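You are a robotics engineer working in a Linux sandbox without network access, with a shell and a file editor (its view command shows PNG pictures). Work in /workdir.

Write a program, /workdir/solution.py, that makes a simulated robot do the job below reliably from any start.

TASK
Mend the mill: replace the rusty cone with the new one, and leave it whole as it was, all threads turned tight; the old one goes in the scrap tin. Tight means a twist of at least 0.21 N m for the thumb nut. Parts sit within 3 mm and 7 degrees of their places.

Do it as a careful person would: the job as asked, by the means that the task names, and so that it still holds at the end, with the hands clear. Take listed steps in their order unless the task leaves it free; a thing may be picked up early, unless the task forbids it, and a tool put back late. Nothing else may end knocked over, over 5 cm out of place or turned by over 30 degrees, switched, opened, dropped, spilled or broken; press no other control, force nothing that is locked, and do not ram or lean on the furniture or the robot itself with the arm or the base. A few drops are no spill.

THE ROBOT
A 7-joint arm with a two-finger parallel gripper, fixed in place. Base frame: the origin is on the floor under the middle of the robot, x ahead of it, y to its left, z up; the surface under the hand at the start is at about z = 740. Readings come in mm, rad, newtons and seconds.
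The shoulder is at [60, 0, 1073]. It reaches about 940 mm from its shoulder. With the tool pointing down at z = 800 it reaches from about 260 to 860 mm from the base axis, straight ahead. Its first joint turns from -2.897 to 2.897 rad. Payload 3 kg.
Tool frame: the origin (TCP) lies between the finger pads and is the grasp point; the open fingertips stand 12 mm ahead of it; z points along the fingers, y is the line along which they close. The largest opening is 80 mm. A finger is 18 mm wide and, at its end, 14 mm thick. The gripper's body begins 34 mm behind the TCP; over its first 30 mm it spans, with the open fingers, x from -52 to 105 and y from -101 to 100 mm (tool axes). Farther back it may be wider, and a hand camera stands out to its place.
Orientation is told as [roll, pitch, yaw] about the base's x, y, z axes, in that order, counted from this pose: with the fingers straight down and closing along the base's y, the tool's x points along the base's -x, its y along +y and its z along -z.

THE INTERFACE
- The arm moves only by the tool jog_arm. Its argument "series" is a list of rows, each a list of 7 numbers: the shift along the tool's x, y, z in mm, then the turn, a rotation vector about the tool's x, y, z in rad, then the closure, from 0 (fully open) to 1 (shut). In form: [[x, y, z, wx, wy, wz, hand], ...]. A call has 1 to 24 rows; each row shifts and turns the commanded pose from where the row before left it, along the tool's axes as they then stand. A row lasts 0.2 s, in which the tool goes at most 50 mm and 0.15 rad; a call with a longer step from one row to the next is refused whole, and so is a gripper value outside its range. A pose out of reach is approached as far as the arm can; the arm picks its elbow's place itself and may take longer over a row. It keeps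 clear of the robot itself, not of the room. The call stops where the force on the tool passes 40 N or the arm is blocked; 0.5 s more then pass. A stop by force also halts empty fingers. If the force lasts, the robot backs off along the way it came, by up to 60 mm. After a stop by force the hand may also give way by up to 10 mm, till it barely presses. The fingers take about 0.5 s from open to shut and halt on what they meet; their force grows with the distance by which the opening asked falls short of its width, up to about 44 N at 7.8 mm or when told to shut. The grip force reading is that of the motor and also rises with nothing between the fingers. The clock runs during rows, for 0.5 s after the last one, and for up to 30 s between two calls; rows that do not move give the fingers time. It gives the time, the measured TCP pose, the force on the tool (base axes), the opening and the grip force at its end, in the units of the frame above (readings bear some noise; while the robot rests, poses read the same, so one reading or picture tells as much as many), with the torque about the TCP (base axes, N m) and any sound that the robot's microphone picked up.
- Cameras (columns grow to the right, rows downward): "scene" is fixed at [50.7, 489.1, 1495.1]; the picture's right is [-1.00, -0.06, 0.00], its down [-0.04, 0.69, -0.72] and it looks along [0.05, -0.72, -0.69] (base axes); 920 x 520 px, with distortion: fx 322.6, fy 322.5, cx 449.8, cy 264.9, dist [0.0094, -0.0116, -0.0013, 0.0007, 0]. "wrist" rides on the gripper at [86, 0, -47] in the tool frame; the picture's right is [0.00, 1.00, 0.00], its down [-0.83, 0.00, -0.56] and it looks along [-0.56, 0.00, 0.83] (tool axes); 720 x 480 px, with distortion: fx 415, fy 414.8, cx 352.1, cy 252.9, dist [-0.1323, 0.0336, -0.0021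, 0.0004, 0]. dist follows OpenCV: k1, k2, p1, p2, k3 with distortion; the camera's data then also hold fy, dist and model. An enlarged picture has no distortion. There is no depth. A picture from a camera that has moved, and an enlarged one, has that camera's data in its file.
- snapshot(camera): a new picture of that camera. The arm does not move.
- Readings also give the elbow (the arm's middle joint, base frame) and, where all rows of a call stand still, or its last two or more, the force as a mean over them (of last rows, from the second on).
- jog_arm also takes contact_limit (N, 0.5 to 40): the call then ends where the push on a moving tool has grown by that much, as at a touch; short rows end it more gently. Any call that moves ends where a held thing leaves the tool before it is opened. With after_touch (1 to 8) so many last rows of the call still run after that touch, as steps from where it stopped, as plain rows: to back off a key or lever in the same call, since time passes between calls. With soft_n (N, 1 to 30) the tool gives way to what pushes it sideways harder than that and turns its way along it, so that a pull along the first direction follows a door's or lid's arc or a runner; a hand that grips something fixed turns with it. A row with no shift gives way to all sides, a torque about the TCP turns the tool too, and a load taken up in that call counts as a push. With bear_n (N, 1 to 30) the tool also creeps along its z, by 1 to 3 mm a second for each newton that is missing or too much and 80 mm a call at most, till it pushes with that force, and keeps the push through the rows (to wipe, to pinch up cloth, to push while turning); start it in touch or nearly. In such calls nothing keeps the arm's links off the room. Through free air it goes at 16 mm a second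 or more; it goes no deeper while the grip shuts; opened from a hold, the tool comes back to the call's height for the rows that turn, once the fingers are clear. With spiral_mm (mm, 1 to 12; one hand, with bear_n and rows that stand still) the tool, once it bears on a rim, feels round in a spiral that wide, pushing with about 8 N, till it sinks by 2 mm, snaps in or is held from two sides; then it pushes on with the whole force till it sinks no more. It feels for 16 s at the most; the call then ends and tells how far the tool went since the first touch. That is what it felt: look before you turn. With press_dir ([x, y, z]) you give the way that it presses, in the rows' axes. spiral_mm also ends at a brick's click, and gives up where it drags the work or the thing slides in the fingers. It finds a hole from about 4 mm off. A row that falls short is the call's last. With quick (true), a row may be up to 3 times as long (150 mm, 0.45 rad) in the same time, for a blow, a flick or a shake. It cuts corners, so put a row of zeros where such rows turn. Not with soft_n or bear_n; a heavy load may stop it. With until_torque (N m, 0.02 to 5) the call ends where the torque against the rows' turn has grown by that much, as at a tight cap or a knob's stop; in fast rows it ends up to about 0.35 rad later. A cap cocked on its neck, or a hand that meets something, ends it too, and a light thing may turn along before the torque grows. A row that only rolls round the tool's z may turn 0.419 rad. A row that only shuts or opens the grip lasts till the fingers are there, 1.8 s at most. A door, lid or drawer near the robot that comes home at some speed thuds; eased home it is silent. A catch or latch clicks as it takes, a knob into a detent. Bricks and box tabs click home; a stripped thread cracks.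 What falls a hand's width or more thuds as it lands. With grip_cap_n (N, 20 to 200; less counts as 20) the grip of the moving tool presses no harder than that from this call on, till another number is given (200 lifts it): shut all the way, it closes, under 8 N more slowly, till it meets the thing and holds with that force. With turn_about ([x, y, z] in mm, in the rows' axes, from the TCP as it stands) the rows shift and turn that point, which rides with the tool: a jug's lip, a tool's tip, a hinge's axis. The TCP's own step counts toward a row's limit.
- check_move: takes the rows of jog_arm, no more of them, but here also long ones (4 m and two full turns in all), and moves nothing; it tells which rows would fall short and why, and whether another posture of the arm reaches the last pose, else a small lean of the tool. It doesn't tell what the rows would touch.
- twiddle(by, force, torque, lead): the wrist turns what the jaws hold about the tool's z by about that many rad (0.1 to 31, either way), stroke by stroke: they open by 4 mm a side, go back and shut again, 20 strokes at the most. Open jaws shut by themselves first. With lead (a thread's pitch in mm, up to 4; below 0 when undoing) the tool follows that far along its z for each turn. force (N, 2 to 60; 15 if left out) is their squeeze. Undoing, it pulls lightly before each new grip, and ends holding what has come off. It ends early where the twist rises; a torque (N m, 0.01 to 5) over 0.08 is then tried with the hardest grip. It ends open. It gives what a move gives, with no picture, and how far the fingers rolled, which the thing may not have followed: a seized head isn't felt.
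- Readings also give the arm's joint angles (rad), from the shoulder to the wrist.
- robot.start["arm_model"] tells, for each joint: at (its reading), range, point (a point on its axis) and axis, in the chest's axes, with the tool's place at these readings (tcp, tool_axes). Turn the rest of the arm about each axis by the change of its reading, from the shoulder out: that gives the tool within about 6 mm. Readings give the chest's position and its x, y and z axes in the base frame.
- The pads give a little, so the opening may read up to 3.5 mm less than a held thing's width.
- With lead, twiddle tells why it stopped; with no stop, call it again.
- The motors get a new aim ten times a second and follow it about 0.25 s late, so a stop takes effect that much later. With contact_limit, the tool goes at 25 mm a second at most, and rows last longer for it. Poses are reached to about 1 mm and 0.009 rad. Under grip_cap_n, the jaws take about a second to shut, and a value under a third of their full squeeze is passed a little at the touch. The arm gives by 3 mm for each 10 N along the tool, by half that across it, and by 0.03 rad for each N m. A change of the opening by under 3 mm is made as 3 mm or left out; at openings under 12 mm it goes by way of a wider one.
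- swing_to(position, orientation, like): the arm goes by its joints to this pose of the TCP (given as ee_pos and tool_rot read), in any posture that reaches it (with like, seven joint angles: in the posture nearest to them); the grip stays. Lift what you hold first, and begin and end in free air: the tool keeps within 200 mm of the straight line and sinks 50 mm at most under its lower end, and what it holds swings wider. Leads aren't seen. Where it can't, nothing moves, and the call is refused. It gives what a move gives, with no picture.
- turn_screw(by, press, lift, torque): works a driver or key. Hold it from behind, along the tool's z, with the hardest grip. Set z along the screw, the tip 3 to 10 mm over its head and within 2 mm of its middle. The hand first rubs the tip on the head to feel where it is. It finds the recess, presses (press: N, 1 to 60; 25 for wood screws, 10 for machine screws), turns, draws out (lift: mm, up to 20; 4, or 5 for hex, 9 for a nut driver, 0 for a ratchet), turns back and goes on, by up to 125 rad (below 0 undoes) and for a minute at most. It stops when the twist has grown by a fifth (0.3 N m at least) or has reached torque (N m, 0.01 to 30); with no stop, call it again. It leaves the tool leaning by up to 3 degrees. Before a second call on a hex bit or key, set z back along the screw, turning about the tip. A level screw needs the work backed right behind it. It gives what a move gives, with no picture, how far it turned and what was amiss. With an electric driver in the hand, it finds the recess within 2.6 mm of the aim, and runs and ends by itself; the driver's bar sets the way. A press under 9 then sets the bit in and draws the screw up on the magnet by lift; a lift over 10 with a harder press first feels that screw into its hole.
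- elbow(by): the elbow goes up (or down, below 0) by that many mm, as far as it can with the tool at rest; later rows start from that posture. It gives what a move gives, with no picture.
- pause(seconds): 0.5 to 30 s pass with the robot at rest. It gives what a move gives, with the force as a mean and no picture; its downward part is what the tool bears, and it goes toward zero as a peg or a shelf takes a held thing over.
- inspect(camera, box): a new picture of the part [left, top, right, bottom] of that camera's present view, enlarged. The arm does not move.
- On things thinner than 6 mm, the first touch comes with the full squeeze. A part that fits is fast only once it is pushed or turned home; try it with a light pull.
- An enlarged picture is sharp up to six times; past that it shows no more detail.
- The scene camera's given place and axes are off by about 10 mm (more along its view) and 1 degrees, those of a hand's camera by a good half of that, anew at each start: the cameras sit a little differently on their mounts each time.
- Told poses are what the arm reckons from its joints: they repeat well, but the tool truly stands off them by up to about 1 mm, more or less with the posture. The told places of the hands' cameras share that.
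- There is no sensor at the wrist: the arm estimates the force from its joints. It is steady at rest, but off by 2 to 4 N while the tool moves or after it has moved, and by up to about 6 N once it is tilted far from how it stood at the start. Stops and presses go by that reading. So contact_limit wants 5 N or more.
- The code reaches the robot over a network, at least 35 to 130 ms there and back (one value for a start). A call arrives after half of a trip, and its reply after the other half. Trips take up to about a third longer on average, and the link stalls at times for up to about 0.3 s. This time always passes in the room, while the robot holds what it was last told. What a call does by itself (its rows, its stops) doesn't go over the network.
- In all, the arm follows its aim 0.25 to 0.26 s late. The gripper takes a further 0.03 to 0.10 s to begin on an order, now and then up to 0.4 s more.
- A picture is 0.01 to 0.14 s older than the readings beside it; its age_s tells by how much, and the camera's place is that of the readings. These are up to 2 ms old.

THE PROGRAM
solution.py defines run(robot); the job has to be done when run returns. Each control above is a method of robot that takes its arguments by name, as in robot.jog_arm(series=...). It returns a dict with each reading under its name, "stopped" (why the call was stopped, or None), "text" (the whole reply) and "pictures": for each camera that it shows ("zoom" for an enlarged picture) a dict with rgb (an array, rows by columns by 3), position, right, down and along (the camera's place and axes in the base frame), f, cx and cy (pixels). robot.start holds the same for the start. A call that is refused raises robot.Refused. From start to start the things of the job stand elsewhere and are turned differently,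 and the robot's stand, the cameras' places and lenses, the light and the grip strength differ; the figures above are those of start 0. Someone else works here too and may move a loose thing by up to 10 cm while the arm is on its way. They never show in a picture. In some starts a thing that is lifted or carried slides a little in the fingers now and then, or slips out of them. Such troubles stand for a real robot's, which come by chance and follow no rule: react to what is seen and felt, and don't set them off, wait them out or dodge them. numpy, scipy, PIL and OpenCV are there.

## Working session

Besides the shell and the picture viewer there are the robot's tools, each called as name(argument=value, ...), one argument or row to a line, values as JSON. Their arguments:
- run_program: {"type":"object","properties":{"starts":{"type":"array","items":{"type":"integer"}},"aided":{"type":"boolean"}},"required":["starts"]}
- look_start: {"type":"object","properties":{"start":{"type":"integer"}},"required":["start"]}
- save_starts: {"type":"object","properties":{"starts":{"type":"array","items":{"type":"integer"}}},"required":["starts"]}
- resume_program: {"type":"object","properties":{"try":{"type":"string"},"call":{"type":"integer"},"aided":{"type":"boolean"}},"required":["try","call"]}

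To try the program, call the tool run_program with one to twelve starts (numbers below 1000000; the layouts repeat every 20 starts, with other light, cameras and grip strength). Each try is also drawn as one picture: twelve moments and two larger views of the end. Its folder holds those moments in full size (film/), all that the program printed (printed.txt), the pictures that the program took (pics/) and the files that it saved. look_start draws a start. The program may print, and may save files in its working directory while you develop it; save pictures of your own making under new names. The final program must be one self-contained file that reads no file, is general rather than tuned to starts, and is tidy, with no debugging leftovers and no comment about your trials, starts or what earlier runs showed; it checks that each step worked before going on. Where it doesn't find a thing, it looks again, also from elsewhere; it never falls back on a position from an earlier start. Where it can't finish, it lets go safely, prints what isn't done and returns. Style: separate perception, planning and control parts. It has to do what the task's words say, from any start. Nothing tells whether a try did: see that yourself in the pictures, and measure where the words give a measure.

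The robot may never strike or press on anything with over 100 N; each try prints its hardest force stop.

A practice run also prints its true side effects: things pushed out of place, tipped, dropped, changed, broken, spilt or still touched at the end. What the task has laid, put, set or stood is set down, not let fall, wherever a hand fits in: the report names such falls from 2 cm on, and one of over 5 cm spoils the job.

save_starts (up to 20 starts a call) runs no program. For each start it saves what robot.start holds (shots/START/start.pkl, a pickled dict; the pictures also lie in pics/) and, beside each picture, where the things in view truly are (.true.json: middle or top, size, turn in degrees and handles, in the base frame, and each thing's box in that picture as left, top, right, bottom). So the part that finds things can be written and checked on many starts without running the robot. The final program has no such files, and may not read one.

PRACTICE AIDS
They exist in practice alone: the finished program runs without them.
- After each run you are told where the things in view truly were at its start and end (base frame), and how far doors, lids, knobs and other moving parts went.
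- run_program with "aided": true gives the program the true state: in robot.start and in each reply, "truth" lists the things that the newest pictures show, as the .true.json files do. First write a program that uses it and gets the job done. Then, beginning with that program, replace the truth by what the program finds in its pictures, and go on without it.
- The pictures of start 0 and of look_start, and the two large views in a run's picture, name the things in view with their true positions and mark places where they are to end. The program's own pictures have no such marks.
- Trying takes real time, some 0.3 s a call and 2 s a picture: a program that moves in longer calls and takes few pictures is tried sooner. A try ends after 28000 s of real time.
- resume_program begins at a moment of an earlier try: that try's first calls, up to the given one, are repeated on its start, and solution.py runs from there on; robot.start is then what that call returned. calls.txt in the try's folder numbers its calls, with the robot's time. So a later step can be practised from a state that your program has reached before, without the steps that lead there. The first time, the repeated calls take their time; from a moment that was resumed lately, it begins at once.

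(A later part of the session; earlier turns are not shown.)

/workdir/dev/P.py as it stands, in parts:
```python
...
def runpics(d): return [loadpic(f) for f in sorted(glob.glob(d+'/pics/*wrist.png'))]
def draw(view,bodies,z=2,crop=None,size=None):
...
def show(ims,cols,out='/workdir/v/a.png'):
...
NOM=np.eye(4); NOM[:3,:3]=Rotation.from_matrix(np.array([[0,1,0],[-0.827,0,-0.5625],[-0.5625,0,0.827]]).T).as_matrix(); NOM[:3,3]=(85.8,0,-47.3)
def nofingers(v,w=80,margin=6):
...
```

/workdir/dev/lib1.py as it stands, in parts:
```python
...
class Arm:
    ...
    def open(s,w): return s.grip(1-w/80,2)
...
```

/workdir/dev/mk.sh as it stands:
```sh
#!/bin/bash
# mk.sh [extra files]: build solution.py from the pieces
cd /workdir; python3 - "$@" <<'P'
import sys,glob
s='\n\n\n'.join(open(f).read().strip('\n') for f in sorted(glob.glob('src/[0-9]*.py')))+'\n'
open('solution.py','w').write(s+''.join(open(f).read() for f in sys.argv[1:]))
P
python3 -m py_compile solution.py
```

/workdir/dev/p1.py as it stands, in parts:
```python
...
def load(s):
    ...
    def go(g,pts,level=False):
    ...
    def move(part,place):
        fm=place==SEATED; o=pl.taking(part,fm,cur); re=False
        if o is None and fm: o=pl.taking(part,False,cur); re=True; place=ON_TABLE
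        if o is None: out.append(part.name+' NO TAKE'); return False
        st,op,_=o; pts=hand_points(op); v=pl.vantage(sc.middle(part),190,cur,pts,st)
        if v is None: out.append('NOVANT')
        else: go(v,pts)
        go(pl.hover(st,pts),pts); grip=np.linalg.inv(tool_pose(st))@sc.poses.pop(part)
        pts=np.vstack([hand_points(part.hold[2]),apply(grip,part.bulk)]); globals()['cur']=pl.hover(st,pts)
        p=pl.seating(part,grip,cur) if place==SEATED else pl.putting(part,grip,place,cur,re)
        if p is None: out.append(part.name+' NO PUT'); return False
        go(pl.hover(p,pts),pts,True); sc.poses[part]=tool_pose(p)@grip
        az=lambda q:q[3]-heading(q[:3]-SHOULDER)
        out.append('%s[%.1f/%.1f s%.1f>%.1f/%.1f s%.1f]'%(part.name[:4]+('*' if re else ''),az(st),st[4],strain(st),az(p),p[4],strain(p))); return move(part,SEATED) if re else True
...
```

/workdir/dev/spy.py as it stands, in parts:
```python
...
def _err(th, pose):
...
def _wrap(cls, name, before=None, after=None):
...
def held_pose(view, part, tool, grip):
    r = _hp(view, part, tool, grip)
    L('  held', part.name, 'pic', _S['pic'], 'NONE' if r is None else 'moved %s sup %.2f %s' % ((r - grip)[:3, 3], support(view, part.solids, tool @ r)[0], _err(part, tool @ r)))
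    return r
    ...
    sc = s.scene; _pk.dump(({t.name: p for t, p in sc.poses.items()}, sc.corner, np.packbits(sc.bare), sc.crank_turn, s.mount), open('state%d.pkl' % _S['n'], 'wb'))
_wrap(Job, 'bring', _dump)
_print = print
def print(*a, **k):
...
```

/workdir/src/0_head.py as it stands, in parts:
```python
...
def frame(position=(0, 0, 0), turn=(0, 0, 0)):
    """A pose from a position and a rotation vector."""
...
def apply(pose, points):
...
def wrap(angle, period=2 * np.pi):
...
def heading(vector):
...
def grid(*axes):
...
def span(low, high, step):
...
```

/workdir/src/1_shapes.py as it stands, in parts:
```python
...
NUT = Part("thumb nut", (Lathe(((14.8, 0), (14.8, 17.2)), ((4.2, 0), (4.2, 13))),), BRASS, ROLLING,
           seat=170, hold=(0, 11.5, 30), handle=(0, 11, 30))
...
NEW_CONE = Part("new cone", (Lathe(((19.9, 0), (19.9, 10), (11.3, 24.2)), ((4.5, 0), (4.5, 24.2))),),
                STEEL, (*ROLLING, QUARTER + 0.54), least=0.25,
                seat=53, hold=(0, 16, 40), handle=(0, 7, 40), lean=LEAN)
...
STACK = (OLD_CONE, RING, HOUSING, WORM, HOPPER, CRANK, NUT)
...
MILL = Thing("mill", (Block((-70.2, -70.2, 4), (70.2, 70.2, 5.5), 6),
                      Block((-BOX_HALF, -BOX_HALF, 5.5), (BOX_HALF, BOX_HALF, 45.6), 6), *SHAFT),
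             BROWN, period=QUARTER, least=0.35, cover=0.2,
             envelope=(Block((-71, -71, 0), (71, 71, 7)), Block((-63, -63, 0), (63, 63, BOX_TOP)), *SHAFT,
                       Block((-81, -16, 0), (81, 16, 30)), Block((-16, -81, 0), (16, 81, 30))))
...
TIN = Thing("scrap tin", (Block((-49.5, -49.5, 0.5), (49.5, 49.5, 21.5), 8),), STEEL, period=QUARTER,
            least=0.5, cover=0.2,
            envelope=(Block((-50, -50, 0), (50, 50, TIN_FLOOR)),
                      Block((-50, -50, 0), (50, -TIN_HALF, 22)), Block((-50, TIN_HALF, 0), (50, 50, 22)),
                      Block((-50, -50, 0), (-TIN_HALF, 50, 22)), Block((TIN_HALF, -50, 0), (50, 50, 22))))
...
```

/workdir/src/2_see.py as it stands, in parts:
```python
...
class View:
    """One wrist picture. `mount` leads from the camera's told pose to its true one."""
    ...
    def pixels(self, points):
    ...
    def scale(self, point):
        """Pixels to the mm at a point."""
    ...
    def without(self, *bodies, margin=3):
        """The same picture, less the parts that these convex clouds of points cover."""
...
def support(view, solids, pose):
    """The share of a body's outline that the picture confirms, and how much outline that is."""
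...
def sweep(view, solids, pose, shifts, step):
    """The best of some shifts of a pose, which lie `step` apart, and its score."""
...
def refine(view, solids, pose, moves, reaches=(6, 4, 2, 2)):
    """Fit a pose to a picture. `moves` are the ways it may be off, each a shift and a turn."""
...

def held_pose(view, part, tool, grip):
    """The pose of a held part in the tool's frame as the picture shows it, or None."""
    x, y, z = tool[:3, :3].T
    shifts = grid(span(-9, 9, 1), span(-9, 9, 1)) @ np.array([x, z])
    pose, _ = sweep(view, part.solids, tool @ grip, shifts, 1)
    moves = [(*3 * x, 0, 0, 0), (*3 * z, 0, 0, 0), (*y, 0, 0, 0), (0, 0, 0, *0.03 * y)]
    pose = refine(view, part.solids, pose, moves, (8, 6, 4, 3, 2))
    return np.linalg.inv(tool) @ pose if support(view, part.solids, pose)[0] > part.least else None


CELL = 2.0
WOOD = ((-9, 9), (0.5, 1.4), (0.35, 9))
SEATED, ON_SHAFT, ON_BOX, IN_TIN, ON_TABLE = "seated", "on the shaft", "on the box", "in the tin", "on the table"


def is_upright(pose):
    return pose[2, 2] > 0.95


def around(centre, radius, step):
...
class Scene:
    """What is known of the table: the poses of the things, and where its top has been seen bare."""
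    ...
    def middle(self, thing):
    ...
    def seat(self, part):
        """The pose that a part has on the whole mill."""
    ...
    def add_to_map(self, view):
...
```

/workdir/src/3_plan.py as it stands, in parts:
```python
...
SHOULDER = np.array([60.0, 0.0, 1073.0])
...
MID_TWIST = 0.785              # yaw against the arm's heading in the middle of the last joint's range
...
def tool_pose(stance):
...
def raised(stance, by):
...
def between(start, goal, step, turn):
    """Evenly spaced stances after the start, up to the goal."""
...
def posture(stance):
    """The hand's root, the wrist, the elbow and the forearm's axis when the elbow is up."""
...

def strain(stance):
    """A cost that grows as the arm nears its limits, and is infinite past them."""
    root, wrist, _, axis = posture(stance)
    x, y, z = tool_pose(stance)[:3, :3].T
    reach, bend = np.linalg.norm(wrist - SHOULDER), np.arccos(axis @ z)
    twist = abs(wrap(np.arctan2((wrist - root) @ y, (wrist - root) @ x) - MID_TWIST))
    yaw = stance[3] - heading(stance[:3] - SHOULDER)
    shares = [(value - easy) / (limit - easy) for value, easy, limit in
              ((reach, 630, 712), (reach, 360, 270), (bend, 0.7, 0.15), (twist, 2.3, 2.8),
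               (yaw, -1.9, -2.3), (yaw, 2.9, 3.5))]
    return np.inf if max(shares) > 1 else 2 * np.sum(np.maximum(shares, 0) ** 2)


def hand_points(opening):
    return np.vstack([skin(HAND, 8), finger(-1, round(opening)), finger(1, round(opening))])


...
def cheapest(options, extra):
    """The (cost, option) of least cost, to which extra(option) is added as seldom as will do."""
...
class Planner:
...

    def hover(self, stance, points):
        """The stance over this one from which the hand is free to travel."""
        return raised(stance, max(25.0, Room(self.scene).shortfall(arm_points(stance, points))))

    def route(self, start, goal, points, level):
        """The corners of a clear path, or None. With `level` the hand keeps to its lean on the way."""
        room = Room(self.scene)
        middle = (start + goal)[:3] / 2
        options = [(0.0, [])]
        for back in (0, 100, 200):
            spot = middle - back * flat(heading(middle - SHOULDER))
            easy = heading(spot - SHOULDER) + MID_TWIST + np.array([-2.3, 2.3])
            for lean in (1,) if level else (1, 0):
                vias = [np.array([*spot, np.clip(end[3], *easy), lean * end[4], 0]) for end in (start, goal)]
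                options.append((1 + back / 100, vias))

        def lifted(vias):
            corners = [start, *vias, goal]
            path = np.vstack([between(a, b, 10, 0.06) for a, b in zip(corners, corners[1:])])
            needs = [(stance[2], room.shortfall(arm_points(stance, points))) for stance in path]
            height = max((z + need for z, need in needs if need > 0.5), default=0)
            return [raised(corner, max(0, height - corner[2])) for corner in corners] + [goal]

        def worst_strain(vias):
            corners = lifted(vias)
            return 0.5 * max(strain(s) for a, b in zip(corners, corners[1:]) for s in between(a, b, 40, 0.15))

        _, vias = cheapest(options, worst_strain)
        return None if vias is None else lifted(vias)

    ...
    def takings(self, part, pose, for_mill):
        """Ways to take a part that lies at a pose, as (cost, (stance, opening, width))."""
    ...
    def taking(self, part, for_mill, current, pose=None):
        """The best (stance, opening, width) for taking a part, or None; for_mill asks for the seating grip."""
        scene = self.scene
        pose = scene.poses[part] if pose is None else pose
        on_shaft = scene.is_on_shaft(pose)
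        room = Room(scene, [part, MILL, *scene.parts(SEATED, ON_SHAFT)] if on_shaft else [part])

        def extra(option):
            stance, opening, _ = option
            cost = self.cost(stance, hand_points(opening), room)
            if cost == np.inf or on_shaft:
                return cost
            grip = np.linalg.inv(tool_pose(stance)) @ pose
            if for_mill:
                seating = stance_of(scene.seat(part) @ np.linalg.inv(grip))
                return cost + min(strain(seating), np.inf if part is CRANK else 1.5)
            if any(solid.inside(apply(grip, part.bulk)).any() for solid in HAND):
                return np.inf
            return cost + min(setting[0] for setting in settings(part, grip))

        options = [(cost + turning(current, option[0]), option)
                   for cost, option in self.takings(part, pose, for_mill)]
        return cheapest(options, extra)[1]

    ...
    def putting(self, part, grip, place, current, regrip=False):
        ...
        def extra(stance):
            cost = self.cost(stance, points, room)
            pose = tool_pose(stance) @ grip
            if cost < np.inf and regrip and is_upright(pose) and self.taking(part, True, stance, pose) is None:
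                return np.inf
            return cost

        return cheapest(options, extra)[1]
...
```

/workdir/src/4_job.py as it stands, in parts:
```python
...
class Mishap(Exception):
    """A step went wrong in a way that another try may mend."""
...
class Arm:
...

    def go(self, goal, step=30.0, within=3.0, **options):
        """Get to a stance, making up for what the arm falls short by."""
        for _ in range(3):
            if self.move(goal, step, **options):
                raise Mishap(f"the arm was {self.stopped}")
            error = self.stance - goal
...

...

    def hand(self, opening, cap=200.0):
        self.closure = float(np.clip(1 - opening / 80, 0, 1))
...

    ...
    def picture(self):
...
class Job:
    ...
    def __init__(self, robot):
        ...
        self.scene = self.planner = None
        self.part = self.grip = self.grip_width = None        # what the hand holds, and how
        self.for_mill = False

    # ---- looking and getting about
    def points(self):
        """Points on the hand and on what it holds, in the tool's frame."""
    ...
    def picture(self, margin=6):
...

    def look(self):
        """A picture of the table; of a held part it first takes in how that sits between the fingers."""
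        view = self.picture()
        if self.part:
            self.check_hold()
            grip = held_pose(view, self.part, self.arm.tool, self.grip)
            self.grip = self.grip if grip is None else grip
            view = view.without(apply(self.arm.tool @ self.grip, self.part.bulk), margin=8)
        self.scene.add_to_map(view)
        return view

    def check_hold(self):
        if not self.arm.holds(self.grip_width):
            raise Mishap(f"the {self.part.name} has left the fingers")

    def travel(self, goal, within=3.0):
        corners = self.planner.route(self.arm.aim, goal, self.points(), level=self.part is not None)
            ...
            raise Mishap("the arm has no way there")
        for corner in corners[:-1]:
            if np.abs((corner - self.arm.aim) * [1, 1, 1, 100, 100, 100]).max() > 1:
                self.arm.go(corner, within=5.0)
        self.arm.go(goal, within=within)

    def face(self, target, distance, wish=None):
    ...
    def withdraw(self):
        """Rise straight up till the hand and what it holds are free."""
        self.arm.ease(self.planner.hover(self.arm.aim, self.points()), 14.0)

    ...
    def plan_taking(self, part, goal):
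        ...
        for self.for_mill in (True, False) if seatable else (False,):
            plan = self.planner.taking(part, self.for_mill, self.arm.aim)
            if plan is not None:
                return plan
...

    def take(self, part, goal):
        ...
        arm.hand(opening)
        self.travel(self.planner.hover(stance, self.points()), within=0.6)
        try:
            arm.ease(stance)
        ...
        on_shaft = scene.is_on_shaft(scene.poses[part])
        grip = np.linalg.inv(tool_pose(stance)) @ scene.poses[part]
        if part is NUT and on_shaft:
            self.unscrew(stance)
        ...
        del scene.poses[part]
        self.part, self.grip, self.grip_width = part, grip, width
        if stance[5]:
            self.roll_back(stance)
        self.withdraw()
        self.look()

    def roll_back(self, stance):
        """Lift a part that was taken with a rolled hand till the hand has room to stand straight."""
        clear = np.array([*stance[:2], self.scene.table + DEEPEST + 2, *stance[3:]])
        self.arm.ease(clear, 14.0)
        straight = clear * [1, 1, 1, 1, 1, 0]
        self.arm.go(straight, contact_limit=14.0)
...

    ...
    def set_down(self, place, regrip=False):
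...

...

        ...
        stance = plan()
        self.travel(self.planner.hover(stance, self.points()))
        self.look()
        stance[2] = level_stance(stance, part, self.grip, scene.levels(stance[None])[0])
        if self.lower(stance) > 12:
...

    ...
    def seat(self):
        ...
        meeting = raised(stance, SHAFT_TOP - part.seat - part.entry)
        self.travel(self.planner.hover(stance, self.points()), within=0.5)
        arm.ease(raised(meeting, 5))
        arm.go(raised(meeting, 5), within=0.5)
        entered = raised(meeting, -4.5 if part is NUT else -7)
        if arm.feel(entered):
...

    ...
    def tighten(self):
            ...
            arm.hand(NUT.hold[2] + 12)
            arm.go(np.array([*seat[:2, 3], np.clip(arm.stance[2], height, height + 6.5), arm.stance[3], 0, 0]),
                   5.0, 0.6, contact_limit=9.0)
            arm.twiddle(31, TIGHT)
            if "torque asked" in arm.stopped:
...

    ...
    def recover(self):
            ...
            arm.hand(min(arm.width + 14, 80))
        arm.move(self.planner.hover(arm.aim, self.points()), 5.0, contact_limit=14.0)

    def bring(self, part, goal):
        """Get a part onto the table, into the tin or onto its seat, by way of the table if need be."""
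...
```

```bash
cd /workdir; cut -c1-200 runs/023_start0/log.txt | head -72; wc -l solution.py
```

```text
   1.0 #1      . jog_arm 2  [435.4, -21.7, 1074.5] [0.0, 0.0, 0.0] F [0.1, 0.0, -0.1] w 80.0 g 0.1   
   2.9 #2      . jog_arm 7  [429.9, 150.4, 1103.3] [0.0, 0.0, 0.0] F [-1.3, -1.4, 0.9] w 80.0 g 0.1   
  12.3 #5      . jog_arm 9  [318.1, 353.5, 1085.5] [-0.004, 0.002, 0.363] F [-0.7, -3.2, -0.8] w 80.0 g 0.1   
  13.2 #6      . jog_arm 2  [318.2, 353.2, 1085.5] [-0.004, 0.0, 0.363] F [-0.5, -3.4, -0.6] w 80.0 g 0.0   
  16.5 #9      . jog_arm 12  [442.2, 59.6, 1110.6] [0.0, 0.368, 0.363] F [-1.0, -1.2, 0.6] w 80.0 g 0.1   
  17.5 #10      . jog_arm 2  [442.0, 60.0, 1110.8] [-0.002, 0.366, 0.363] F [-1.0, -1.4, 0.6] w 80.0 g 0.1   
  21.0 #13      . jog_arm 13  [620.3, 304.4, 1077.8] [-0.003, -0.002, -1.037] F [-1.0, -2.5, 0.5] w 80.0 g 0.1   
  21.9 #14      . jog_arm 2  [620.2, 304.2, 1078.2] [-0.002, -0.002, -1.037] F [-1.1, -2.5, 0.6] w 80.0 g 0.1   
  23.9 #17      . jog_arm 5  [669.1, 215.9, 1072.8] [0.001, 0.37, -1.203] F [-1.4, -1.8, -0.4] w 80.0 g 0.0   
  24.9 #18      . jog_arm 2  [669.2, 216.0, 1072.7] [0.001, 0.368, -1.203] F [-1.4, -1.8, -0.4] w 80.0 g 0.1   
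  28.6 #21      . jog_arm 14  [583.9, 199.6, 1078.4] [0.002, -0.002, 0.361] F [-1.9, -2.0, -0.7] w 80.0 g 0.0   
  29.6 #22      . jog_arm 2  [583.9, 199.7, 1078.4] [0.002, -0.002, 0.361] F [-1.9, -2.0, -0.7] w 80.0 g 0.1   
  32.9 #25      . jog_arm 12  [680.6, 146.3, 1077.9] [0.003, 0.0, 1.766] F [-1.6, -2.5, -0.3] w 80.0 g 0.0   
  33.8 #26      . jog_arm 2  [680.5, 146.4, 1078.0] [0.002, 0.0, 1.766] F [-1.5, -2.5, -0.2] w 80.0 g 0.0   
  35.9 #29      . jog_arm 5  [657.7, 245.7, 1072.2] [0.0, 0.368, 1.934] F [0.3, -2.5, 0.5] w 80.0 g 0.1   
  36.8 #30      . jog_arm 2  [657.7, 245.4, 1072.3] [0.0, 0.367, 1.934] F [0.3, -2.4, 0.5] w 80.0 g 0.0   
  39.5 #33      . jog_arm 9  [649.2, 234.6, 1072.7] [0.0, 0.368, 2.867] F [0.3, -1.3, -1.8] w 80.0 g 0.0   
  40.5 #34      . jog_arm 2  [649.1, 234.7, 1072.5] [0.002, 0.367, 2.866] F [0.3, -1.4, -1.7] w 80.0 g 0.0   
  40.5 #35 == bring thumb nut on the table
  40.5 #35 == take thumb nut on the table
  65.3 #37      . jog_arm 4  [690.9, 216.3, 1081.5] [0.0, 0.0, 2.878] F [-1.7, -2.0, -0.4] w 80.0 g 0.1   
  66.2 #38      . jog_arm 2  [690.9, 216.3, 1081.6] [0.0, 0.002, 2.876] F [-1.8, -1.8, -0.2] w 80.0 g 0.0   
  66.2 #39   confirm mill True pic 10 [660.5 224.6 740.5] sup 0.69 89.8 
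  66.2 #39   confirm thumb nut True pic 10 [660.5 224.6 910.5] sup 0.70 seated err [ 0.5 -0.4  0.5] tilt 0/0 yaw -90.0/90
  67.9 #40      . jog_arm 2 {'grip_cap_n': 200.0} [690.9, 216.3, 1081.6] [0.0, 0.002, 2.878] F [-1.8, -1.8, -0.3] w 48.0 g 0.1   
  69.9 #42      . jog_arm 6  [660.7, 224.0, 957.5] [0.0, 0.002, 2.876] F [-0.9, -2.7, -1.5] w 48.0 g 0.1   
  70.8 #43      . jog_arm 2  [660.7, 224.1, 957.5] [0.0, 0.002, 2.878] F [-0.9, -2.9, -1.4] w 48.0 g 0.0   
  71.8 #44      . jog_arm 2  [660.7, 223.9, 956.4] [0.0, 0.002, 2.876] F [-1.4, -2.4, -1.2] w 48.0 g 0.1   
  72.7 #45      . jog_arm 2  [660.4, 225.1, 957.3] [0.0, 0.002, 2.878] F [-1.2, -2.7, -1.9] w 48.0 g 0.1   
  74.9 #46      . jog_arm 8 {'contact_limit': 9.0} [659.5, 224.7, 924.7] [0.003, -0.007, 2.876] F [-0.8, -2.1, -0.7] w 48.0 g 0.0   
  74.9 #46 == unscrew [660.5 224.6 922.    2.9   0.    0. ]
 137.3 #47      . twiddle 0 {'by': -31, 'lead': -1.25, 'force': 20, 'torque': 0.6} [660.2, 225.0, 927.0] [0.005, -0.007, -2.185] F [-1.7, -1.1, -0.5] w 45.1 g 0.0  -13.788 
 138.4 #48      . jog_arm 2 {'grip_cap_n': 200.0} [660.2, 225.0, 927.0] [0.005, -0.007, -2.185] F [-1.6, -0.9, -0.6] w 41.9 g 0.0   
 139.3 #49      . jog_arm 2 {'contact_limit': 9.0} [660.2, 224.9, 927.0] [0.0, -0.002, -2.185] F [-1.3, -0.5, 0.0] w 41.9 g 0.1   
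 201.0 #50      . twiddle 0 {'by': -31, 'lead': -1.25, 'force': 20, 'torque': 0.6} [660.2, 224.4, 929.5] [0.007, 0.007, -2.18] F [-0.8, -0.8, -1.0] w 45.1 g 0.1  -12.566 
 201.9 #51      . jog_arm 2 {'grip_cap_n': 200.0} [660.2, 224.4, 929.4] [0.007, 0.007, -2.18] F [-0.7, -0.9, -0.8] w 41.9 g 0.1   
 202.9 #52      . jog_arm 2 {'contact_limit': 9.0} [660.4, 224.5, 929.5] [0.0, 0.002, -2.18] F [-1.2, -1.0, 0.2] w 41.9 g 0.2   
 261.8 #53      . twiddle 0 {'by': -31, 'lead': -1.25, 'force': 20, 'torque': 0.6} [660.2, 224.8, 936.2] [-0.002, 0.003, -2.174] F [-0.3, -1.4, -2.0] w 29.1 g 17.3 it has come off its thread and is st
 262.8 #54      . jog_arm 2 {'grip_cap_n': 30.0} [660.2, 224.8, 935.9] [-0.002, 0.003, -2.174] F [-0.4, -1.5, -2.1] w 28.8 g 26.2   
 264.6 #55      . jog_arm 6 {'contact_limit': 14.0} [660.0, 225.0, 960.7] [-0.002, 0.003, -2.174] F [-0.6, -2.4, -1.3] w 28.8 g 25.8   
 264.6 #56   held thumb nut pic 11 moved [-2.6  0.1  0. ] sup 0.52 err [-1.4 -2.3 -0.8] tilt 0/1 yaw -21.0/160
 264.6 #56 == set_down on the table
 264.6 #56 PRINT Trying again: the arm has no way there.
 264.6 #56 == recover
 267.7 #57      . pause 0 {'seconds': 1.5} [659.9, 225.2, 961.4] [-0.002, 0.003, -2.174] F [-0.4, -2.3, -1.2] w 28.8 g 26.0   
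 269.5 #58      . jog_arm 6 {'contact_limit': 14.0} [660.0, 224.5, 986.7] [-0.002, 0.003, -2.174] F [-0.1, -1.3, -3.4] w 28.8 g 26.7   
 269.5 #58 == set_down on the table
 269.5 #58 PRINT Trying again: the arm has no way there.
 269.5 #58 == recover
 272.8 #59      . pause 0 {'seconds': 1.5} [659.9, 224.5, 986.5] [-0.002, 0.003, -2.174] F [-0.1, -1.5, -3.3] w 28.8 g 25.9   
 274.6 #60      . jog_arm 6 {'contact_limit': 14.0} [660.2, 224.1, 1011.2] [-0.002, 0.003, -2.174] F [-1.8, -2.1, -1.7] w 28.8 g 25.5   
 274.6 #60 == set_down on the table
 274.6 #60 PRINT Trying again: the arm has no way there.
 274.6 #60 == recover
 277.9 #61      . pause 0 {'seconds': 1.5} [660.2, 224.2, 1011.0] [-0.002, 0.003, -2.174] F [-1.7, -1.8, -1.7] w 28.8 g 27.0   
 279.7 #62      . jog_arm 6 {'contact_limit': 14.0} [660.8, 224.8, 1036.8] [-0.002, 0.003, -2.173] F [-1.1, -1.8, -1.7] w 28.8 g 25.9   
 279.7 #62 == set_down on the table
 279.7 #62 PRINT Trying again: the arm has no way there.
 279.7 #62 == recover
 282.9 #63      . pause 0 {'seconds': 1.5} [660.7, 224.8, 1036.7] [-0.002, 0.003, -2.173] F [-1.1, -1.8, -1.7] w 28.8 g 26.4   
 284.7 #64      . jog_arm 6 {'contact_limit': 14.0} [660.4, 224.6, 1061.2] [-0.002, 0.003, -2.174] F [0.2, -3.0, -2.5] w 28.8 g 26.1   
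 284.7 #64 == set_down on the table
 284.7 #64 PRINT Trying again: the arm has no way there.
 284.7 #64 == recover
 287.9 #65      . pause 0 {'seconds': 1.5} [660.4, 224.7, 1061.0] [-0.002, 0.003, -2.174] F [0.0, -3.0, -2.5] w 28.8 g 25.9   
 289.8 #66      . jog_arm 6 {'contact_limit': 14.0} [660.2, 224.6, 1086.3] [-0.002, 0.003, -2.173] F [-1.3, -2.1, -2.5] w 28.8 g 25.7   
 289.8 #66 == set_down on the table
 289.8 #66 PRINT Trying again: the arm has no way there.
 289.8 #66 == recover
 293.4 #67      . pause 0 {'seconds': 1.5} [660.2, 224.5, 1086.3] [-0.002, 0.003, -2.173] F [-1.3, -2.3, -2.4] w 28.8 g 26.1   
 295.2 #68      . jog_arm 6 {'contact_limit': 14.0} [660.2, 224.6, 1111.0] [-0.002, 0.003, -2.173] F [-2.4, -1.2, -3.2] w 28.8 g 26.0   
 295.2 #68 == set_down on the table
1585 solution.py
```

```bash
cd /workdir/dev; ls ../runs/023_start0/pics | tail -8; ls ../runs/023_start0; cat >> P.py <<'E'
import pickle
def state(f):
    poses,corner,bare,ct,mount=pickle.load(open(f,'rb')); names={t.name:t for t in (*STACK,NEW_CONE,TIN,MILL)}
    sc=Scene(poses['mill']); sc.corner=corner; axes=[span(st,st+1280,CELL) for st in corner]; sc.cells=grid(*axes,[sc.table]).reshape(len(axes[0]),-1,3)
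    sc.poses={names[k]:p for k,p in poses.items()}; sc.bare=np.unpackbits(bare)[:sc.bare.size].reshape(sc.bare.shape); sc.crank_turn=ct; return sc,mount
E
python3 - <<'E'
from P import *
sc,mount=state(glob.glob('../runs/023_start0/state*')[0])
pics=runpics('../runs/023_start0'); v=nofingers(View(pics[11],mount),29); tool=v.told@np.linalg.inv(NOM)
g=np.linalg.inv(tool_pose((0,0,11.5,0,0,0))); r=held_pose(v,NUT,tool,g); print(r[:3,3],g[:3,3])
show([draw(v,[(NUT.solids,tool@x)],3,30,(600,600)) for x in (g,r)],2)
E
```

```text
036_wrist.json
036_wrist.png
041_wrist.json
041_wrist.png
046_wrist.json
046_wrist.png
067_wrist.json
067_wrist.png
calls.txt
film
film.png
log.txt
pics
printed.txt
solution.py
state35.pkl
[-3.36  0.33 15.19] [ 0.   0.  14.5]
```

View /workdir/v/a.png

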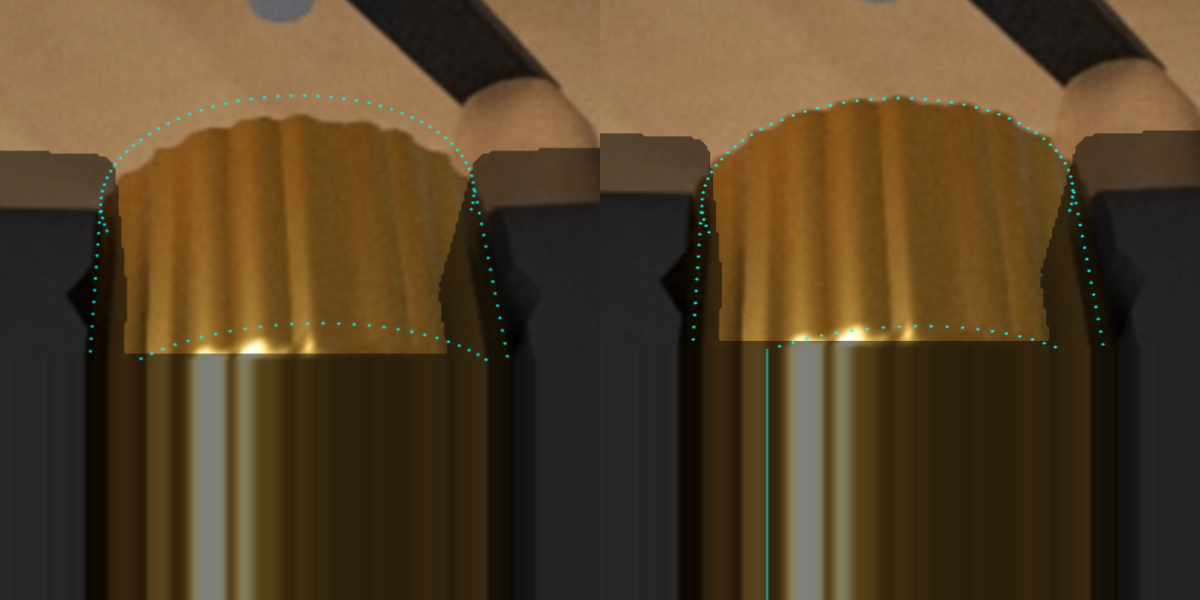

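```bash
cd /workdir; python3 - <<'E'
def sub(f,*pairs):
    s=open(f).read()
    for a,b in pairs:
        assert s.count(a)==1,(f,a,s.count(a)); s=s.replace(a,b)
    open(f,'w').write(s)
open('dev/ed.py','w').write('''def sub(f,*pairs):
    f='/workdir/src/'+f; s=open(f).read()
    for a,b in pairs:
        assert s.count(a)==1,(f,a,s.count(a)); s=s.replace(a,b)
    open(f,'w').write(s)
def swap(f,start,end,new):
    f='/workdir/src/'+f; s=open(f).read(); assert s.count(start)==1,(start,s.count(start)); i=s.index(start); j=s.index(end,i+1) if end else len(s)
    open(f,'w').write(s[:i]+new+s[j:])
''')
E
cd dev; python3 - <<'E'
from ed import *
swap('2_see.py','def held_pose(','CELL = ','''def held_pose(view, part, tool, grip):
    """The pose of a held part in the tool's frame as the picture shows it, or None.

    A shift along the line of sight is hard to see, and is believed only where it fits clearly better."""
    x, y, z = tool[:3, :3].T
    pose = tool @ grip
    across = np.cross(y, part.middle(pose) - view.pose[:3, 3])
    across /= np.linalg.norm(across)
    fits = []
    for doubt, ways in ((0.0, []), (0.05, [across]), (0.15, [x, z])):
        shifts = grid(*[span(-9, 9, 1)] * len(ways)) @ np.array(ways) if ways else np.zeros((1, 3))
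        moves = [(*way, 0, 0, 0) for way in (y, *(ways or [across]))]
        fit = refine(view, part.solids, sweep(view, part.solids, pose, shifts, 1)[0], moves, (6, 4, 3, 2))
        fits.append((support(view, part.solids, fit)[0] - doubt, fit))
    share, pose = max(fits, key=lambda entry: entry[0])
    return np.linalg.inv(tool) @ pose if share > 0.6 * part.least else None


''')
swap('3_plan.py','def strain(','def hand_points','''def stretch(stance):
    """How far the arm is toward each of its limits: 0 is at ease, 1 is at the limit."""
    root, wrist, _, axis = posture(stance)
    x, y, z = tool_pose(stance)[:3, :3].T
    reach, bend = np.linalg.norm(wrist - SHOULDER), np.arccos(axis @ z)
    twist = abs(wrap(np.arctan2((wrist - root) @ y, (wrist - root) @ x) - MID_TWIST))
    yaw = stance[3] - heading(stance[:3] - SHOULDER)
    ranges = ((reach, 630, 712), (reach, 360, 270), (bend, 0.7, 0.15), (twist, 2.3, 2.8),
              (yaw, -1.9, -2.3), (yaw, 2.9, 3.5))
    return np.maximum([(value - easy) / (limit - easy) for value, easy, limit in ranges], 0)


def strain(stance, allowed=1.0):
    """A cost that grows as the arm nears its limits, and is infinite past them."""
    shares = stretch(stance)
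    return np.inf if np.any(shares > allowed) else 2 * np.sum(shares ** 2)


''')
sub('3_plan.py',
("            return 0.5 * max(strain(s) for a, b in zip(corners, corners[1:]) for s in between(a, b, 40, 0.15))",
"""            path = np.vstack([between(a, b, 40, 0.15) for a, b in zip(corners, corners[1:])])
            return 0.5 * max(strain(stance, allowed) for stance in path)"""),
("        options = [(0.0, [])]\n","        allowed = np.maximum(stretch(start) + 0.1, 1.05)\n        options = [(0.0, [])]\n"),
('''    def hover(self, stance, points):
        """The stance over this one from which the hand is free to travel."""
        return raised(stance, max(25.0, ''','''    def hover(self, stance, points, least=25.0):
        """The stance over this one from which the hand is free to travel."""
        return raised(stance, max(least, '''),
('''The best (stance, opening, width) for taking a part, or None; for_mill asks for the seating grip."""''','''The cost and best (stance, opening, width) for taking a part; for_mill asks for the seating grip."""'''),
('''                   for cost, option in self.takings(part, pose, for_mill)]
        return cheapest(options, extra)[1]''','''                   for cost, option in self.takings(part, pose, for_mill)]
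        return cheapest(options, extra)'''),
('''            if cost < np.inf and regrip and is_upright(pose) and self.taking(part, True, stance, pose) is None:
                return np.inf
            return cost
''','''            if cost < np.inf and regrip and is_upright(pose):
                cost += max(0.0, self.taking(part, True, stance, pose)[0] - 1.5)
            return cost
'''))
swap('4_job.py','    def go(self, goal','    def hand(self','''    def go(self, goal, step=30.0, **options):
        """Get to a stance, making up for what the arm falls short by."""
        for _ in range(2):
            if self.move(goal, step, **options):
                raise Mishap(f"the arm was {self.stopped}")
            error = self.stance - goal
            if np.linalg.norm(error[:3]) < 3 and np.abs(error[3:]).max() < 0.03:
                return
            self.aim = self.stance
        raise Mishap("the arm fell short of its aim")

    def ease(self, goal, limit=9.0):
        """Get to a stance slowly, stopping at any touch; the second leg makes up for the first one's lag."""
        way = np.linalg.norm((goal - self.aim)[:3])
        if way > 14:
            self.go(goal + (self.aim - goal) * 7 / way, 5.0, contact_limit=limit)
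        self.aim = self.stance
        self.go(goal, 3.0, contact_limit=limit)

    def feel(self, goal, limit=6.0):
        """Creep toward a stance; True if something was touched on the way."""
        return bool(self.move(goal, 1.3, contact_limit=limit))

''')
swap('4_job.py','    def look(self):','    def check_hold','''    def look(self):
        """A picture of the table; it first takes in whether a held part has slid in the fingers."""
        view = self.picture()
        if self.part:
            self.check_hold()
            seen = held_pose(view, self.part, self.arm.tool, self.seen)
            if seen is not None and np.linalg.norm((seen - self.seen)[::2, 3]) > 1.0:
                self.grip = frame((seen - self.seen)[:3, 3] * [1, 0, 1]) @ self.grip
                self.seen = seen
            view = view.without(apply(self.arm.tool @ self.seen, self.part.bulk), margin=8)
        self.scene.add_to_map(view)
        return view

''')
sub('4_job.py',
("        self.part = self.grip = self.grip_width = None        # what the hand holds, and how\n        self.for_mill = False\n",
"""        self.part = None           # what the hand holds
        self.grip = None           # its pose in the tool's frame ...
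        self.seen = None           # ... and that pose as the pictures have it
        self.grip_width = 0.0
        self.for_mill = False      # whether it can be seated in that grip
"""),
("    def travel(self, goal, within=3.0):","    def travel(self, goal):"),
("""        for corner in corners[:-1]:
            if np.abs((corner - self.arm.aim) * [1, 1, 1, 100, 100, 100]).max() > 1:
                self.arm.go(corner, within=5.0)
        self.arm.go(goal, within=within)
""","""        for corner in corners:
            if np.abs((corner - self.arm.aim) * [1, 1, 1, 100, 100, 100]).max() > 1:
                self.arm.go(corner)
"""),
("        self.arm.ease(self.planner.hover(self.arm.aim, self.points()), 14.0)","        self.arm.go(self.planner.hover(self.arm.aim, self.points()), 5.0, contact_limit=14.0)"),
("            plan = self.planner.taking(part, self.for_mill, self.arm.aim)\n","            _, plan = self.planner.taking(part, self.for_mill, self.arm.aim)\n"),
("self.points()), within=0.6)\n        try","self.points()))\n        try"),
("""        grip = np.linalg.inv(tool_pose(stance)) @ scene.poses[part]
""","""        grip = np.linalg.inv(arm.tool) @ scene.poses[part]
        grip = frame((0, -(np.linalg.inv(arm.tool) @ tool_pose(stance))[1, 3], 0)) @ grip
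"""),
("""        self.part, self.grip, self.grip_width = part, grip, width
        if stance[5]:
            self.roll_back(stance)
        self.withdraw()
        self.look()
""","""        self.part, self.grip, self.grip_width = part, grip, width
        if stance[5]:
            self.roll_back(stance)
        seen = held_pose(self.picture(), part, arm.tool, self.grip)
        self.seen = self.grip if seen is None else seen
        self.withdraw()
"""),
("        self.arm.ease(clear, 14.0)\n","        self.arm.go(clear, 3.0, contact_limit=14.0)\n"),
("""        self.travel(self.planner.hover(stance, self.points()), within=0.5)
        arm.ease(raised(meeting, 5))
        arm.go(raised(meeting, 5), within=0.5)
""","""        self.travel(self.planner.hover(stance, self.points()))
        arm.ease(raised(meeting, 4))
"""),
("""            arm.go(np.array([*seat[:2, 3], np.clip(arm.stance[2], height, height + 6.5), arm.stance[3], 0, 0]),
                   5.0, 0.6, contact_limit=9.0)
""","""            arm.ease(np.array([*seat[:2, 3], np.clip(arm.stance[2], height, height + 6.5), arm.stance[3], 0, 0]))
"""),
("self.points()), 5.0, contact_limit=14.0)\n\n    def bring","self.points(), 0.0), 5.0, contact_limit=14.0)\n\n    def bring"))
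s=open('spy.py').read()
s=s.replace("""_err(part, tool @ r)))""","""_err(part, tool @ r)), '| nominal', _err(part, tool @ _S['job'].grip).split('tilt')[0])""")
s=s.replace("_wrap(Job, 'bring', _dump)","_wrap(Job, 'bring', _dump)\n_wrap(Job, '__init__', lambda s, r: _S.update(job=s))")
open('spy.py','w').write(s)
E
sed -i 's/o=pl.taking(part,fm,cur)/o=pl.taking(part,fm,cur)[1]/; s/o=pl.taking(part,False,cur)/o=pl.taking(part,False,cur)[1]/' p1.py; python3 p1.py 4 5 | sed 's/.*rust/rust/' | cut -c1-200; ./mk.sh dev/spy.py
```

```text
rust[-1.5/0.7 s0.0>-1.8/0.7 s0.6] NOROUTE new *[-0.8/0.0 s0.1>-0.6/0.0 s1.0] new [2.3/0.7 s0.7>1.9/0.7 s0.0] grin[2.3/0.7 s0.2>1.9/0.7 s0.0] hous[2.0/0.7 s0.0>1.6/0.7 s0.0] feed[-1.4/0.7 s0.0>-1.0/0.7
rust[-1.7/0.7 s0.0>2.7/0.7 s2.4] new *[2.2/0.1 s0.3>1.5/0.1 s0.1] new [1.5/0.7 s0.0>2.0/0.7 s0.0] grin[1.7/0.7 s0.0>2.3/0.7 s0.1] hous[-0.8/0.7 s0.0>-1.1/0.7 s0.0] feed[-1.4/0.7 s0.0>-1.4/0.7 s0.0] ho
```

run_program(
  starts=[0],
  aided=true,
)

```text
start 0: the program ran to its end; ended at 529 s after 225 calls; force stops 0; side effects: none; picture: runs/024_start0/film.png
truly, at the start (base frame, mm): cone middle [734.0, 110.0, 752.0], turned 167.0 degrees; mill housing middle [660.0, 225.0, 814.0], turned -90.0 degrees; seed hopper middle [660.0, 225.0, 852.0], turned -90.0 degrees; hopper lid middle [660.0, 225.0, 886.0], turned -90.0 degrees; mill crank middle [660.0, 194.0, 915.0], turned -90.0 degrees; thumb nut middle [660.0, 225.0, 919.0], turned -90.0 degrees; scrap tin top [727.0, 442.0, 744.0], turned -88.0 degrees; pin cap middle [570.0, -153.0, 748.0], turned -90.0 degrees; red slider middle [605.0, 85.0, 753.0], turned -100.0 degrees; swivel cover middle [571.0, -220.0, 752.0], turned -90.0 degrees; pin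 cap middle [640.0, -153.0, 748.0], turned -90.0 degrees; yellow slider middle [555.0, -295.0, 753.0], turned -90.0 degrees; pin cap middle [710.0, -153.0, 748.0], turned -90.0 degrees
truly, at the end (base frame, mm): cone middle [734.0, 110.0, 752.0], turned 167.0 degrees; mill housing middle [660.0, 225.0, 814.0], turned -90.0 degrees; feed worm middle [477.0, 370.0, 750.0], turned 102.0 degrees; seed hopper middle [500.0, 145.0, 768.0], turned -89.0 degrees; hopper lid middle [500.0, 145.0, 802.0], turned -90.0 degrees; mill crank middle [700.0, -35.0, 757.0], turned -91.0 degrees; thumb nut middle [560.0, 405.0, 749.0], turned 130.0 degrees; scrap tin top [715.0, 441.0, 744.0], turned -88.0 degrees; scrap tin middle [715.0, 441.0, 751.0], turned -88.0 degrees; poppy mill middle [655.0, 225.0, 832.0], turned -90.0 degrees; swivel cover middle [424.0, 386.0, 752.0], turned -90.0 degrees; red slider middle [605.0, 85.0, 753.0], turned -100.0 degrees
Trying again: the arm was stopped in row 4: the held thing left the tool; the commanded pose is now the measured one.
Trying again: the feed worm was never where it had been seen.
Trying again: the hand has no room to take the feed worm.
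Trying again: the fingers missed the feed worm.
Trying again: the hand has no room to take the feed worm.
Trying again: the hand has no room to take the feed worm.
Trying again: the fingers missed the feed worm.
Trying again: the fingers missed the feed worm.
Trying again: the feed worm was never where it had been seen.
CRASH DeadEnd('the feed worm is not on the table')   File "solution.py", line 1531, in bring
```

```bash
cd /workdir; grep -v '     \. ' runs/024_start0/log.txt | cut -c1-190 | head -50; grep -n -A12 "take feed" runs/024_start0/log.txt | grep '     \. ' | head -0; awk '/== take feed/{f=1} f' runs/024_start0/log.txt | grep '     \. ' | head -16 | cut -c1-200
```

```text
  33.6 #27 == bring thumb nut on the table
  33.6 #27 == take thumb nut on the table
  57.2 #30   confirm mill True pic 10 [660.2 224.3 740. ] sup 0.69 -0.3 
  57.2 #30   confirm thumb nut True pic 10 [660.2 224.3 910. ] sup 0.71 seated err [ 0.2 -0.7  0. ] tilt 0/0 yaw -90.0/-0
  64.0 #35 == unscrew [660.2 224.3 921.5   2.9   0.    0. ]
 267.1 #44   held thumb nut pic 11 moved [ 3.4  0.5 -2.6] sup 0.72 err [1.7 2.  3. ] tilt 0/0 yaw 160.0/71 | nominal err [-0.5 -0.6  0.4] 
 269.1 #45 == set_down on the table
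 274.0 #49   held thumb nut pic 12 moved [-2.7  0.2  2.1] sup 0.68 err [ 1.  -0.5  1.2] tilt 0/0 yaw 130.0/41 | nominal err [ 0.1 -0.2  0.6] 
 283.7 #56   confirm thumb nut True pic 13 [561.2 405.  740. ] sup 0.85 on the table err [1.2 0.  0. ] tilt 0/0 yaw 130.0/41
 283.7 #56 == bring crank on the table
 283.7 #56 == take crank on the table
 293.3 #60   confirm mill True pic 14 [660.8 225.5 740. ] sup 0.68 -0.2 
 293.3 #60   confirm crank True pic 14 [660.8 225.5 898.6] sup 0.59 seated err [ 0.4 -0.2 -0.1] tilt 8/7 yaw -90.0/-91
 301.6 #67   held crank pic 15 NONE | nominal err [ 0.  -0.2  0. ] 
 304.3 #68 == set_down on the table
 309.3 #72   held crank pic 16 NONE | nominal err [ 0.2  0.1 -0.5] 
 318.8 #79   confirm crank True pic 17 [701.5  -3.7 740. ] sup 0.62 on the table err [0.7 0.3 0. ] tilt 0/0 yaw -91.0/-91
 318.8 #79 == bring hopper with its lid on the table
 318.8 #79 == take hopper with its lid on the table
 322.9 #82   confirm mill True pic 18 [660.2 224.9 740. ] sup 0.76 -0.2 
 322.9 #82   confirm hopper with its lid True pic 18 [660.2 224.9 821.9] sup 0.71 seated err [ 0.2 -0.1 -2.1] tilt 0/0 yaw -90.0/-0
 331.4 #89   held hopper with its lid pic 19 moved [0.2 0.2 0.3] sup 0.75 err [ 0.  -0.8 -3.1] tilt 0/0 yaw -90.0/-0 | nominal err [-0.1 -1.2 -3. ] 
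 337.1 #90 == set_down on the table
 341.6 #94   held hopper with its lid pic 20 moved [-0.2  0.1 -0.4] sup 0.61 err [ 0.9 -0.9 -3.5] tilt 0/0 yaw -90.0/-0 | nominal err [ 0.6 -0.9 -3.5] 
 351.8 #101   confirm hopper with its lid True pic 21 [500.6 144.4 740. ] sup 0.52 on the table err [ 0.6 -0.6  0. ] tilt 0/0 yaw -89.0/-0
 351.8 #101 == bring feed worm on the table
 351.8 #101 == take feed worm on the table
 355.3 #104   confirm mill True pic 22 [660.4 224.6 740. ] sup 0.71 -0.2 
 355.3 #104   confirm feed worm True pic 22 [660.4 224.6 833.6] sup 0.34 on the shaft err [ 0.4 -0.4 16.1] tilt 0/0 yaw -90.0/-0
 366.1 #111   held feed worm pic 23 moved [2.7 0.3 4.8] sup 0.46 err [-1.   4.5 14.5] tilt 0/1 yaw -90.0/-0 | nominal err [ 0.1 -0.7 16.3] 
 371.3 #112 == set_down on the table
 373.3 #114 PRINT Trying again: the arm was stopped in row 4: the held thing left the tool; the commanded pose is now the measured one.
 373.3 #114 == recover
 377.5 #117 == take feed worm on the table
 377.5 #117 == find feed worm
 387.1 #123   confirm feed worm True pic 25 [685.9 404.7 754. ] sup 0.28 in the tin err [236.3  32.9   4. ] tilt 90/90 yaw 102.0/86
 395.5 #127   confirm feed worm True pic 26 [711.4 403.9 744. ] sup 0.30 in the tin err [234.4  33.9  21.5] tilt 90/0 yaw 102.0/0
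 398.1 #130   confirm feed worm True pic 27 [713.4 387.7 740. ] sup 0.27 on the table err [236.4  17.7  17.5] tilt 90/0 yaw 102.0/0
 400.4 #133   confirm feed worm True pic 28 [732.3 403.5 744. ] sup 0.28 in the tin err [255.3  33.5  21.5] tilt 90/0 yaw 102.0/0
 402.7 #136   confirm feed worm True pic 29 [776.4 405.9 754. ] sup 0.44 in the tin err [271.9  34.9   4. ] tilt 90/90 yaw 102.0/-88
 402.7 #136 PRINT Trying again: the feed worm was never where it had been seen.
 402.7 #136 == recover
 406.3 #138 == take feed worm on the table
 413.0 #142   confirm feed worm True pic 30 [751.6 450.  754. ] sup 0.41 in the tin err [275.5  52.5   4. ] tilt 90/90 yaw 102.0/2
 413.0 #142 == find feed worm
 422.5 #148   confirm feed worm True pic 32 [764.  397.4 754. ] sup 0.39 in the tin err [286.6  54.9   4. ] tilt 90/90 yaw 102.0/-179
 422.5 #148 PRINT Trying again: the hand has no room to take the feed worm.
 422.5 #148 == recover
 426.1 #150 == take feed worm on the table
 427.6 #153   confirm feed worm True pic 33 [764.9 395.5 754. ] sup 0.46 in the tin err [286.7  53.    4. ] tilt 90/90 yaw 102.0/-178 OLD
 355.3 #103      . jog_arm 10  [666.8, 201.1, 1037.3] [0.0, 0.366, -1.309] F [0.2, -1.8, -0.6] w 72.0 g 0.1   
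 357.3 #105      . jog_arm 2 {'grip_cap_n': 200.0} [666.8, 200.8, 1037.2] [0.0, 0.366, -1.311] F [0.2, -1.9, -0.6] w 38.1 g 0.0   
 359.1 #107      . jog_arm 5  [661.2, 222.7, 947.5] [0.005, 0.738, -1.304] F [-1.6, -1.3, -0.4] w 38.1 g 0.1   
 362.4 #108      . jog_arm 14 {'contact_limit': 9.0} [661.4, 222.3, 885.7] [0.004, 0.737, -1.304] F [-0.9, -1.1, 0.4] w 38.1 g 0.0   
 363.8 #109      . jog_arm 4 {'contact_limit': 9.0} [661.3, 223.1, 878.2] [0.002, 0.728, -1.314] F [-0.9, -0.7, -0.1] w 38.1 g 0.1   
 366.1 #110      . jog_arm 2 {'grip_cap_n': 30.0} [660.7, 222.7, 878.4] [-0.011, 0.73, -1.321] F [-0.6, -1.2, -0.3] w 18.6 g 26.3   
 371.3 #112      . jog_arm 22 {'contact_limit': 14.0} [661.5, 222.6, 979.4] [-0.011, 0.73, -1.323] F [-1.2, -1.3, -2.0] w 18.6 g 26.0   
 373.3 #114      . jog_arm 8  [583.8, 257.2, 980.0] [-0.005, 0.731, -1.208] F [0.4, -1.3, 0.4] w 0.0 g 33.6 stopped in row 4: the held thing left the tool; the commanded pose is now the measured one  
 375.4 #115      . pause 0 {'seconds': 1.5} [584.1, 256.7, 980.2] [-0.007, 0.731, -1.21] F [0.6, -1.0, -0.1] w 0.0 g 34.8   
 376.5 #116      . jog_arm 2 {'grip_cap_n': 200.0} [584.1, 256.7, 980.2] [-0.007, 0.731, -1.21] F [0.7, -0.9, 0.0] w 14.1 g 0.1   
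 377.5 #117      . jog_arm 2 {'contact_limit': 14.0} [584.1, 256.7, 980.2] [-0.007, 0.731, -1.21] F [0.7, -1.1, 0.1] w 14.1 g 0.1   
 380.4 #119      . jog_arm 8  [692.9, 106.7, 1047.9] [0.004, 0.733, -1.302] F [-0.3, -1.2, 0.2] w 14.1 g 0.0   
 387.1 #122      . jog_arm 12  [692.2, 395.0, 886.3] [0.0, 0.002, -0.3] F [-1.0, -0.6, -1.0] w 14.1 g 0.2   
 394.1 #125      . jog_arm 24  [703.8, 402.9, 873.8] [0.0, 0.11, 2.702] F [-0.8, -1.3, -0.4] w 14.1 g 0.1   
 395.5 #126      . jog_arm 4  [705.5, 403.9, 872.0] [0.0, 0.121, 3.077] F [-0.2, -0.9, -0.4] w 14.1 g 0.1   
 398.1 #129      . jog_arm 3  [686.7, 404.5, 887.7] [-0.002, 0.263, -3.14] F [-0.6, -2.2, -1.2] w 14.1 g 0.2   
```

```bash
cd /workdir/dev; python3 - <<'E'
from P import *
ims=[cv2.resize(cv2.imread(f'../runs/018_start0/worm{i}z.png')[:,:,::-1],(400,400)) for i in range(3)]
sc,mount=state(sorted(glob.glob('../runs/024_start0/state*'))[0])
pics=runpics('../runs/024_start0')
def crop(i,P,h):
    v=View(pics[i],mount); c=v.pixels(np.array([P],float))[0]; s=int(h*v.scale(np.array(P)))
    return cv2.resize(cv2.getRectSubPix(v.rgb,(2*s,2*s),tuple(map(float,c))),(400,400),interpolation=cv2.INTER_CUBIC)
ims+=[crop(22,(660,225,850),60),crop(24,(477,370,750),60),cv2.resize(pics[23]['rgb'][:,120:600],(400,400))]
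show(ims,3)
E
```

```text
(no output)
```

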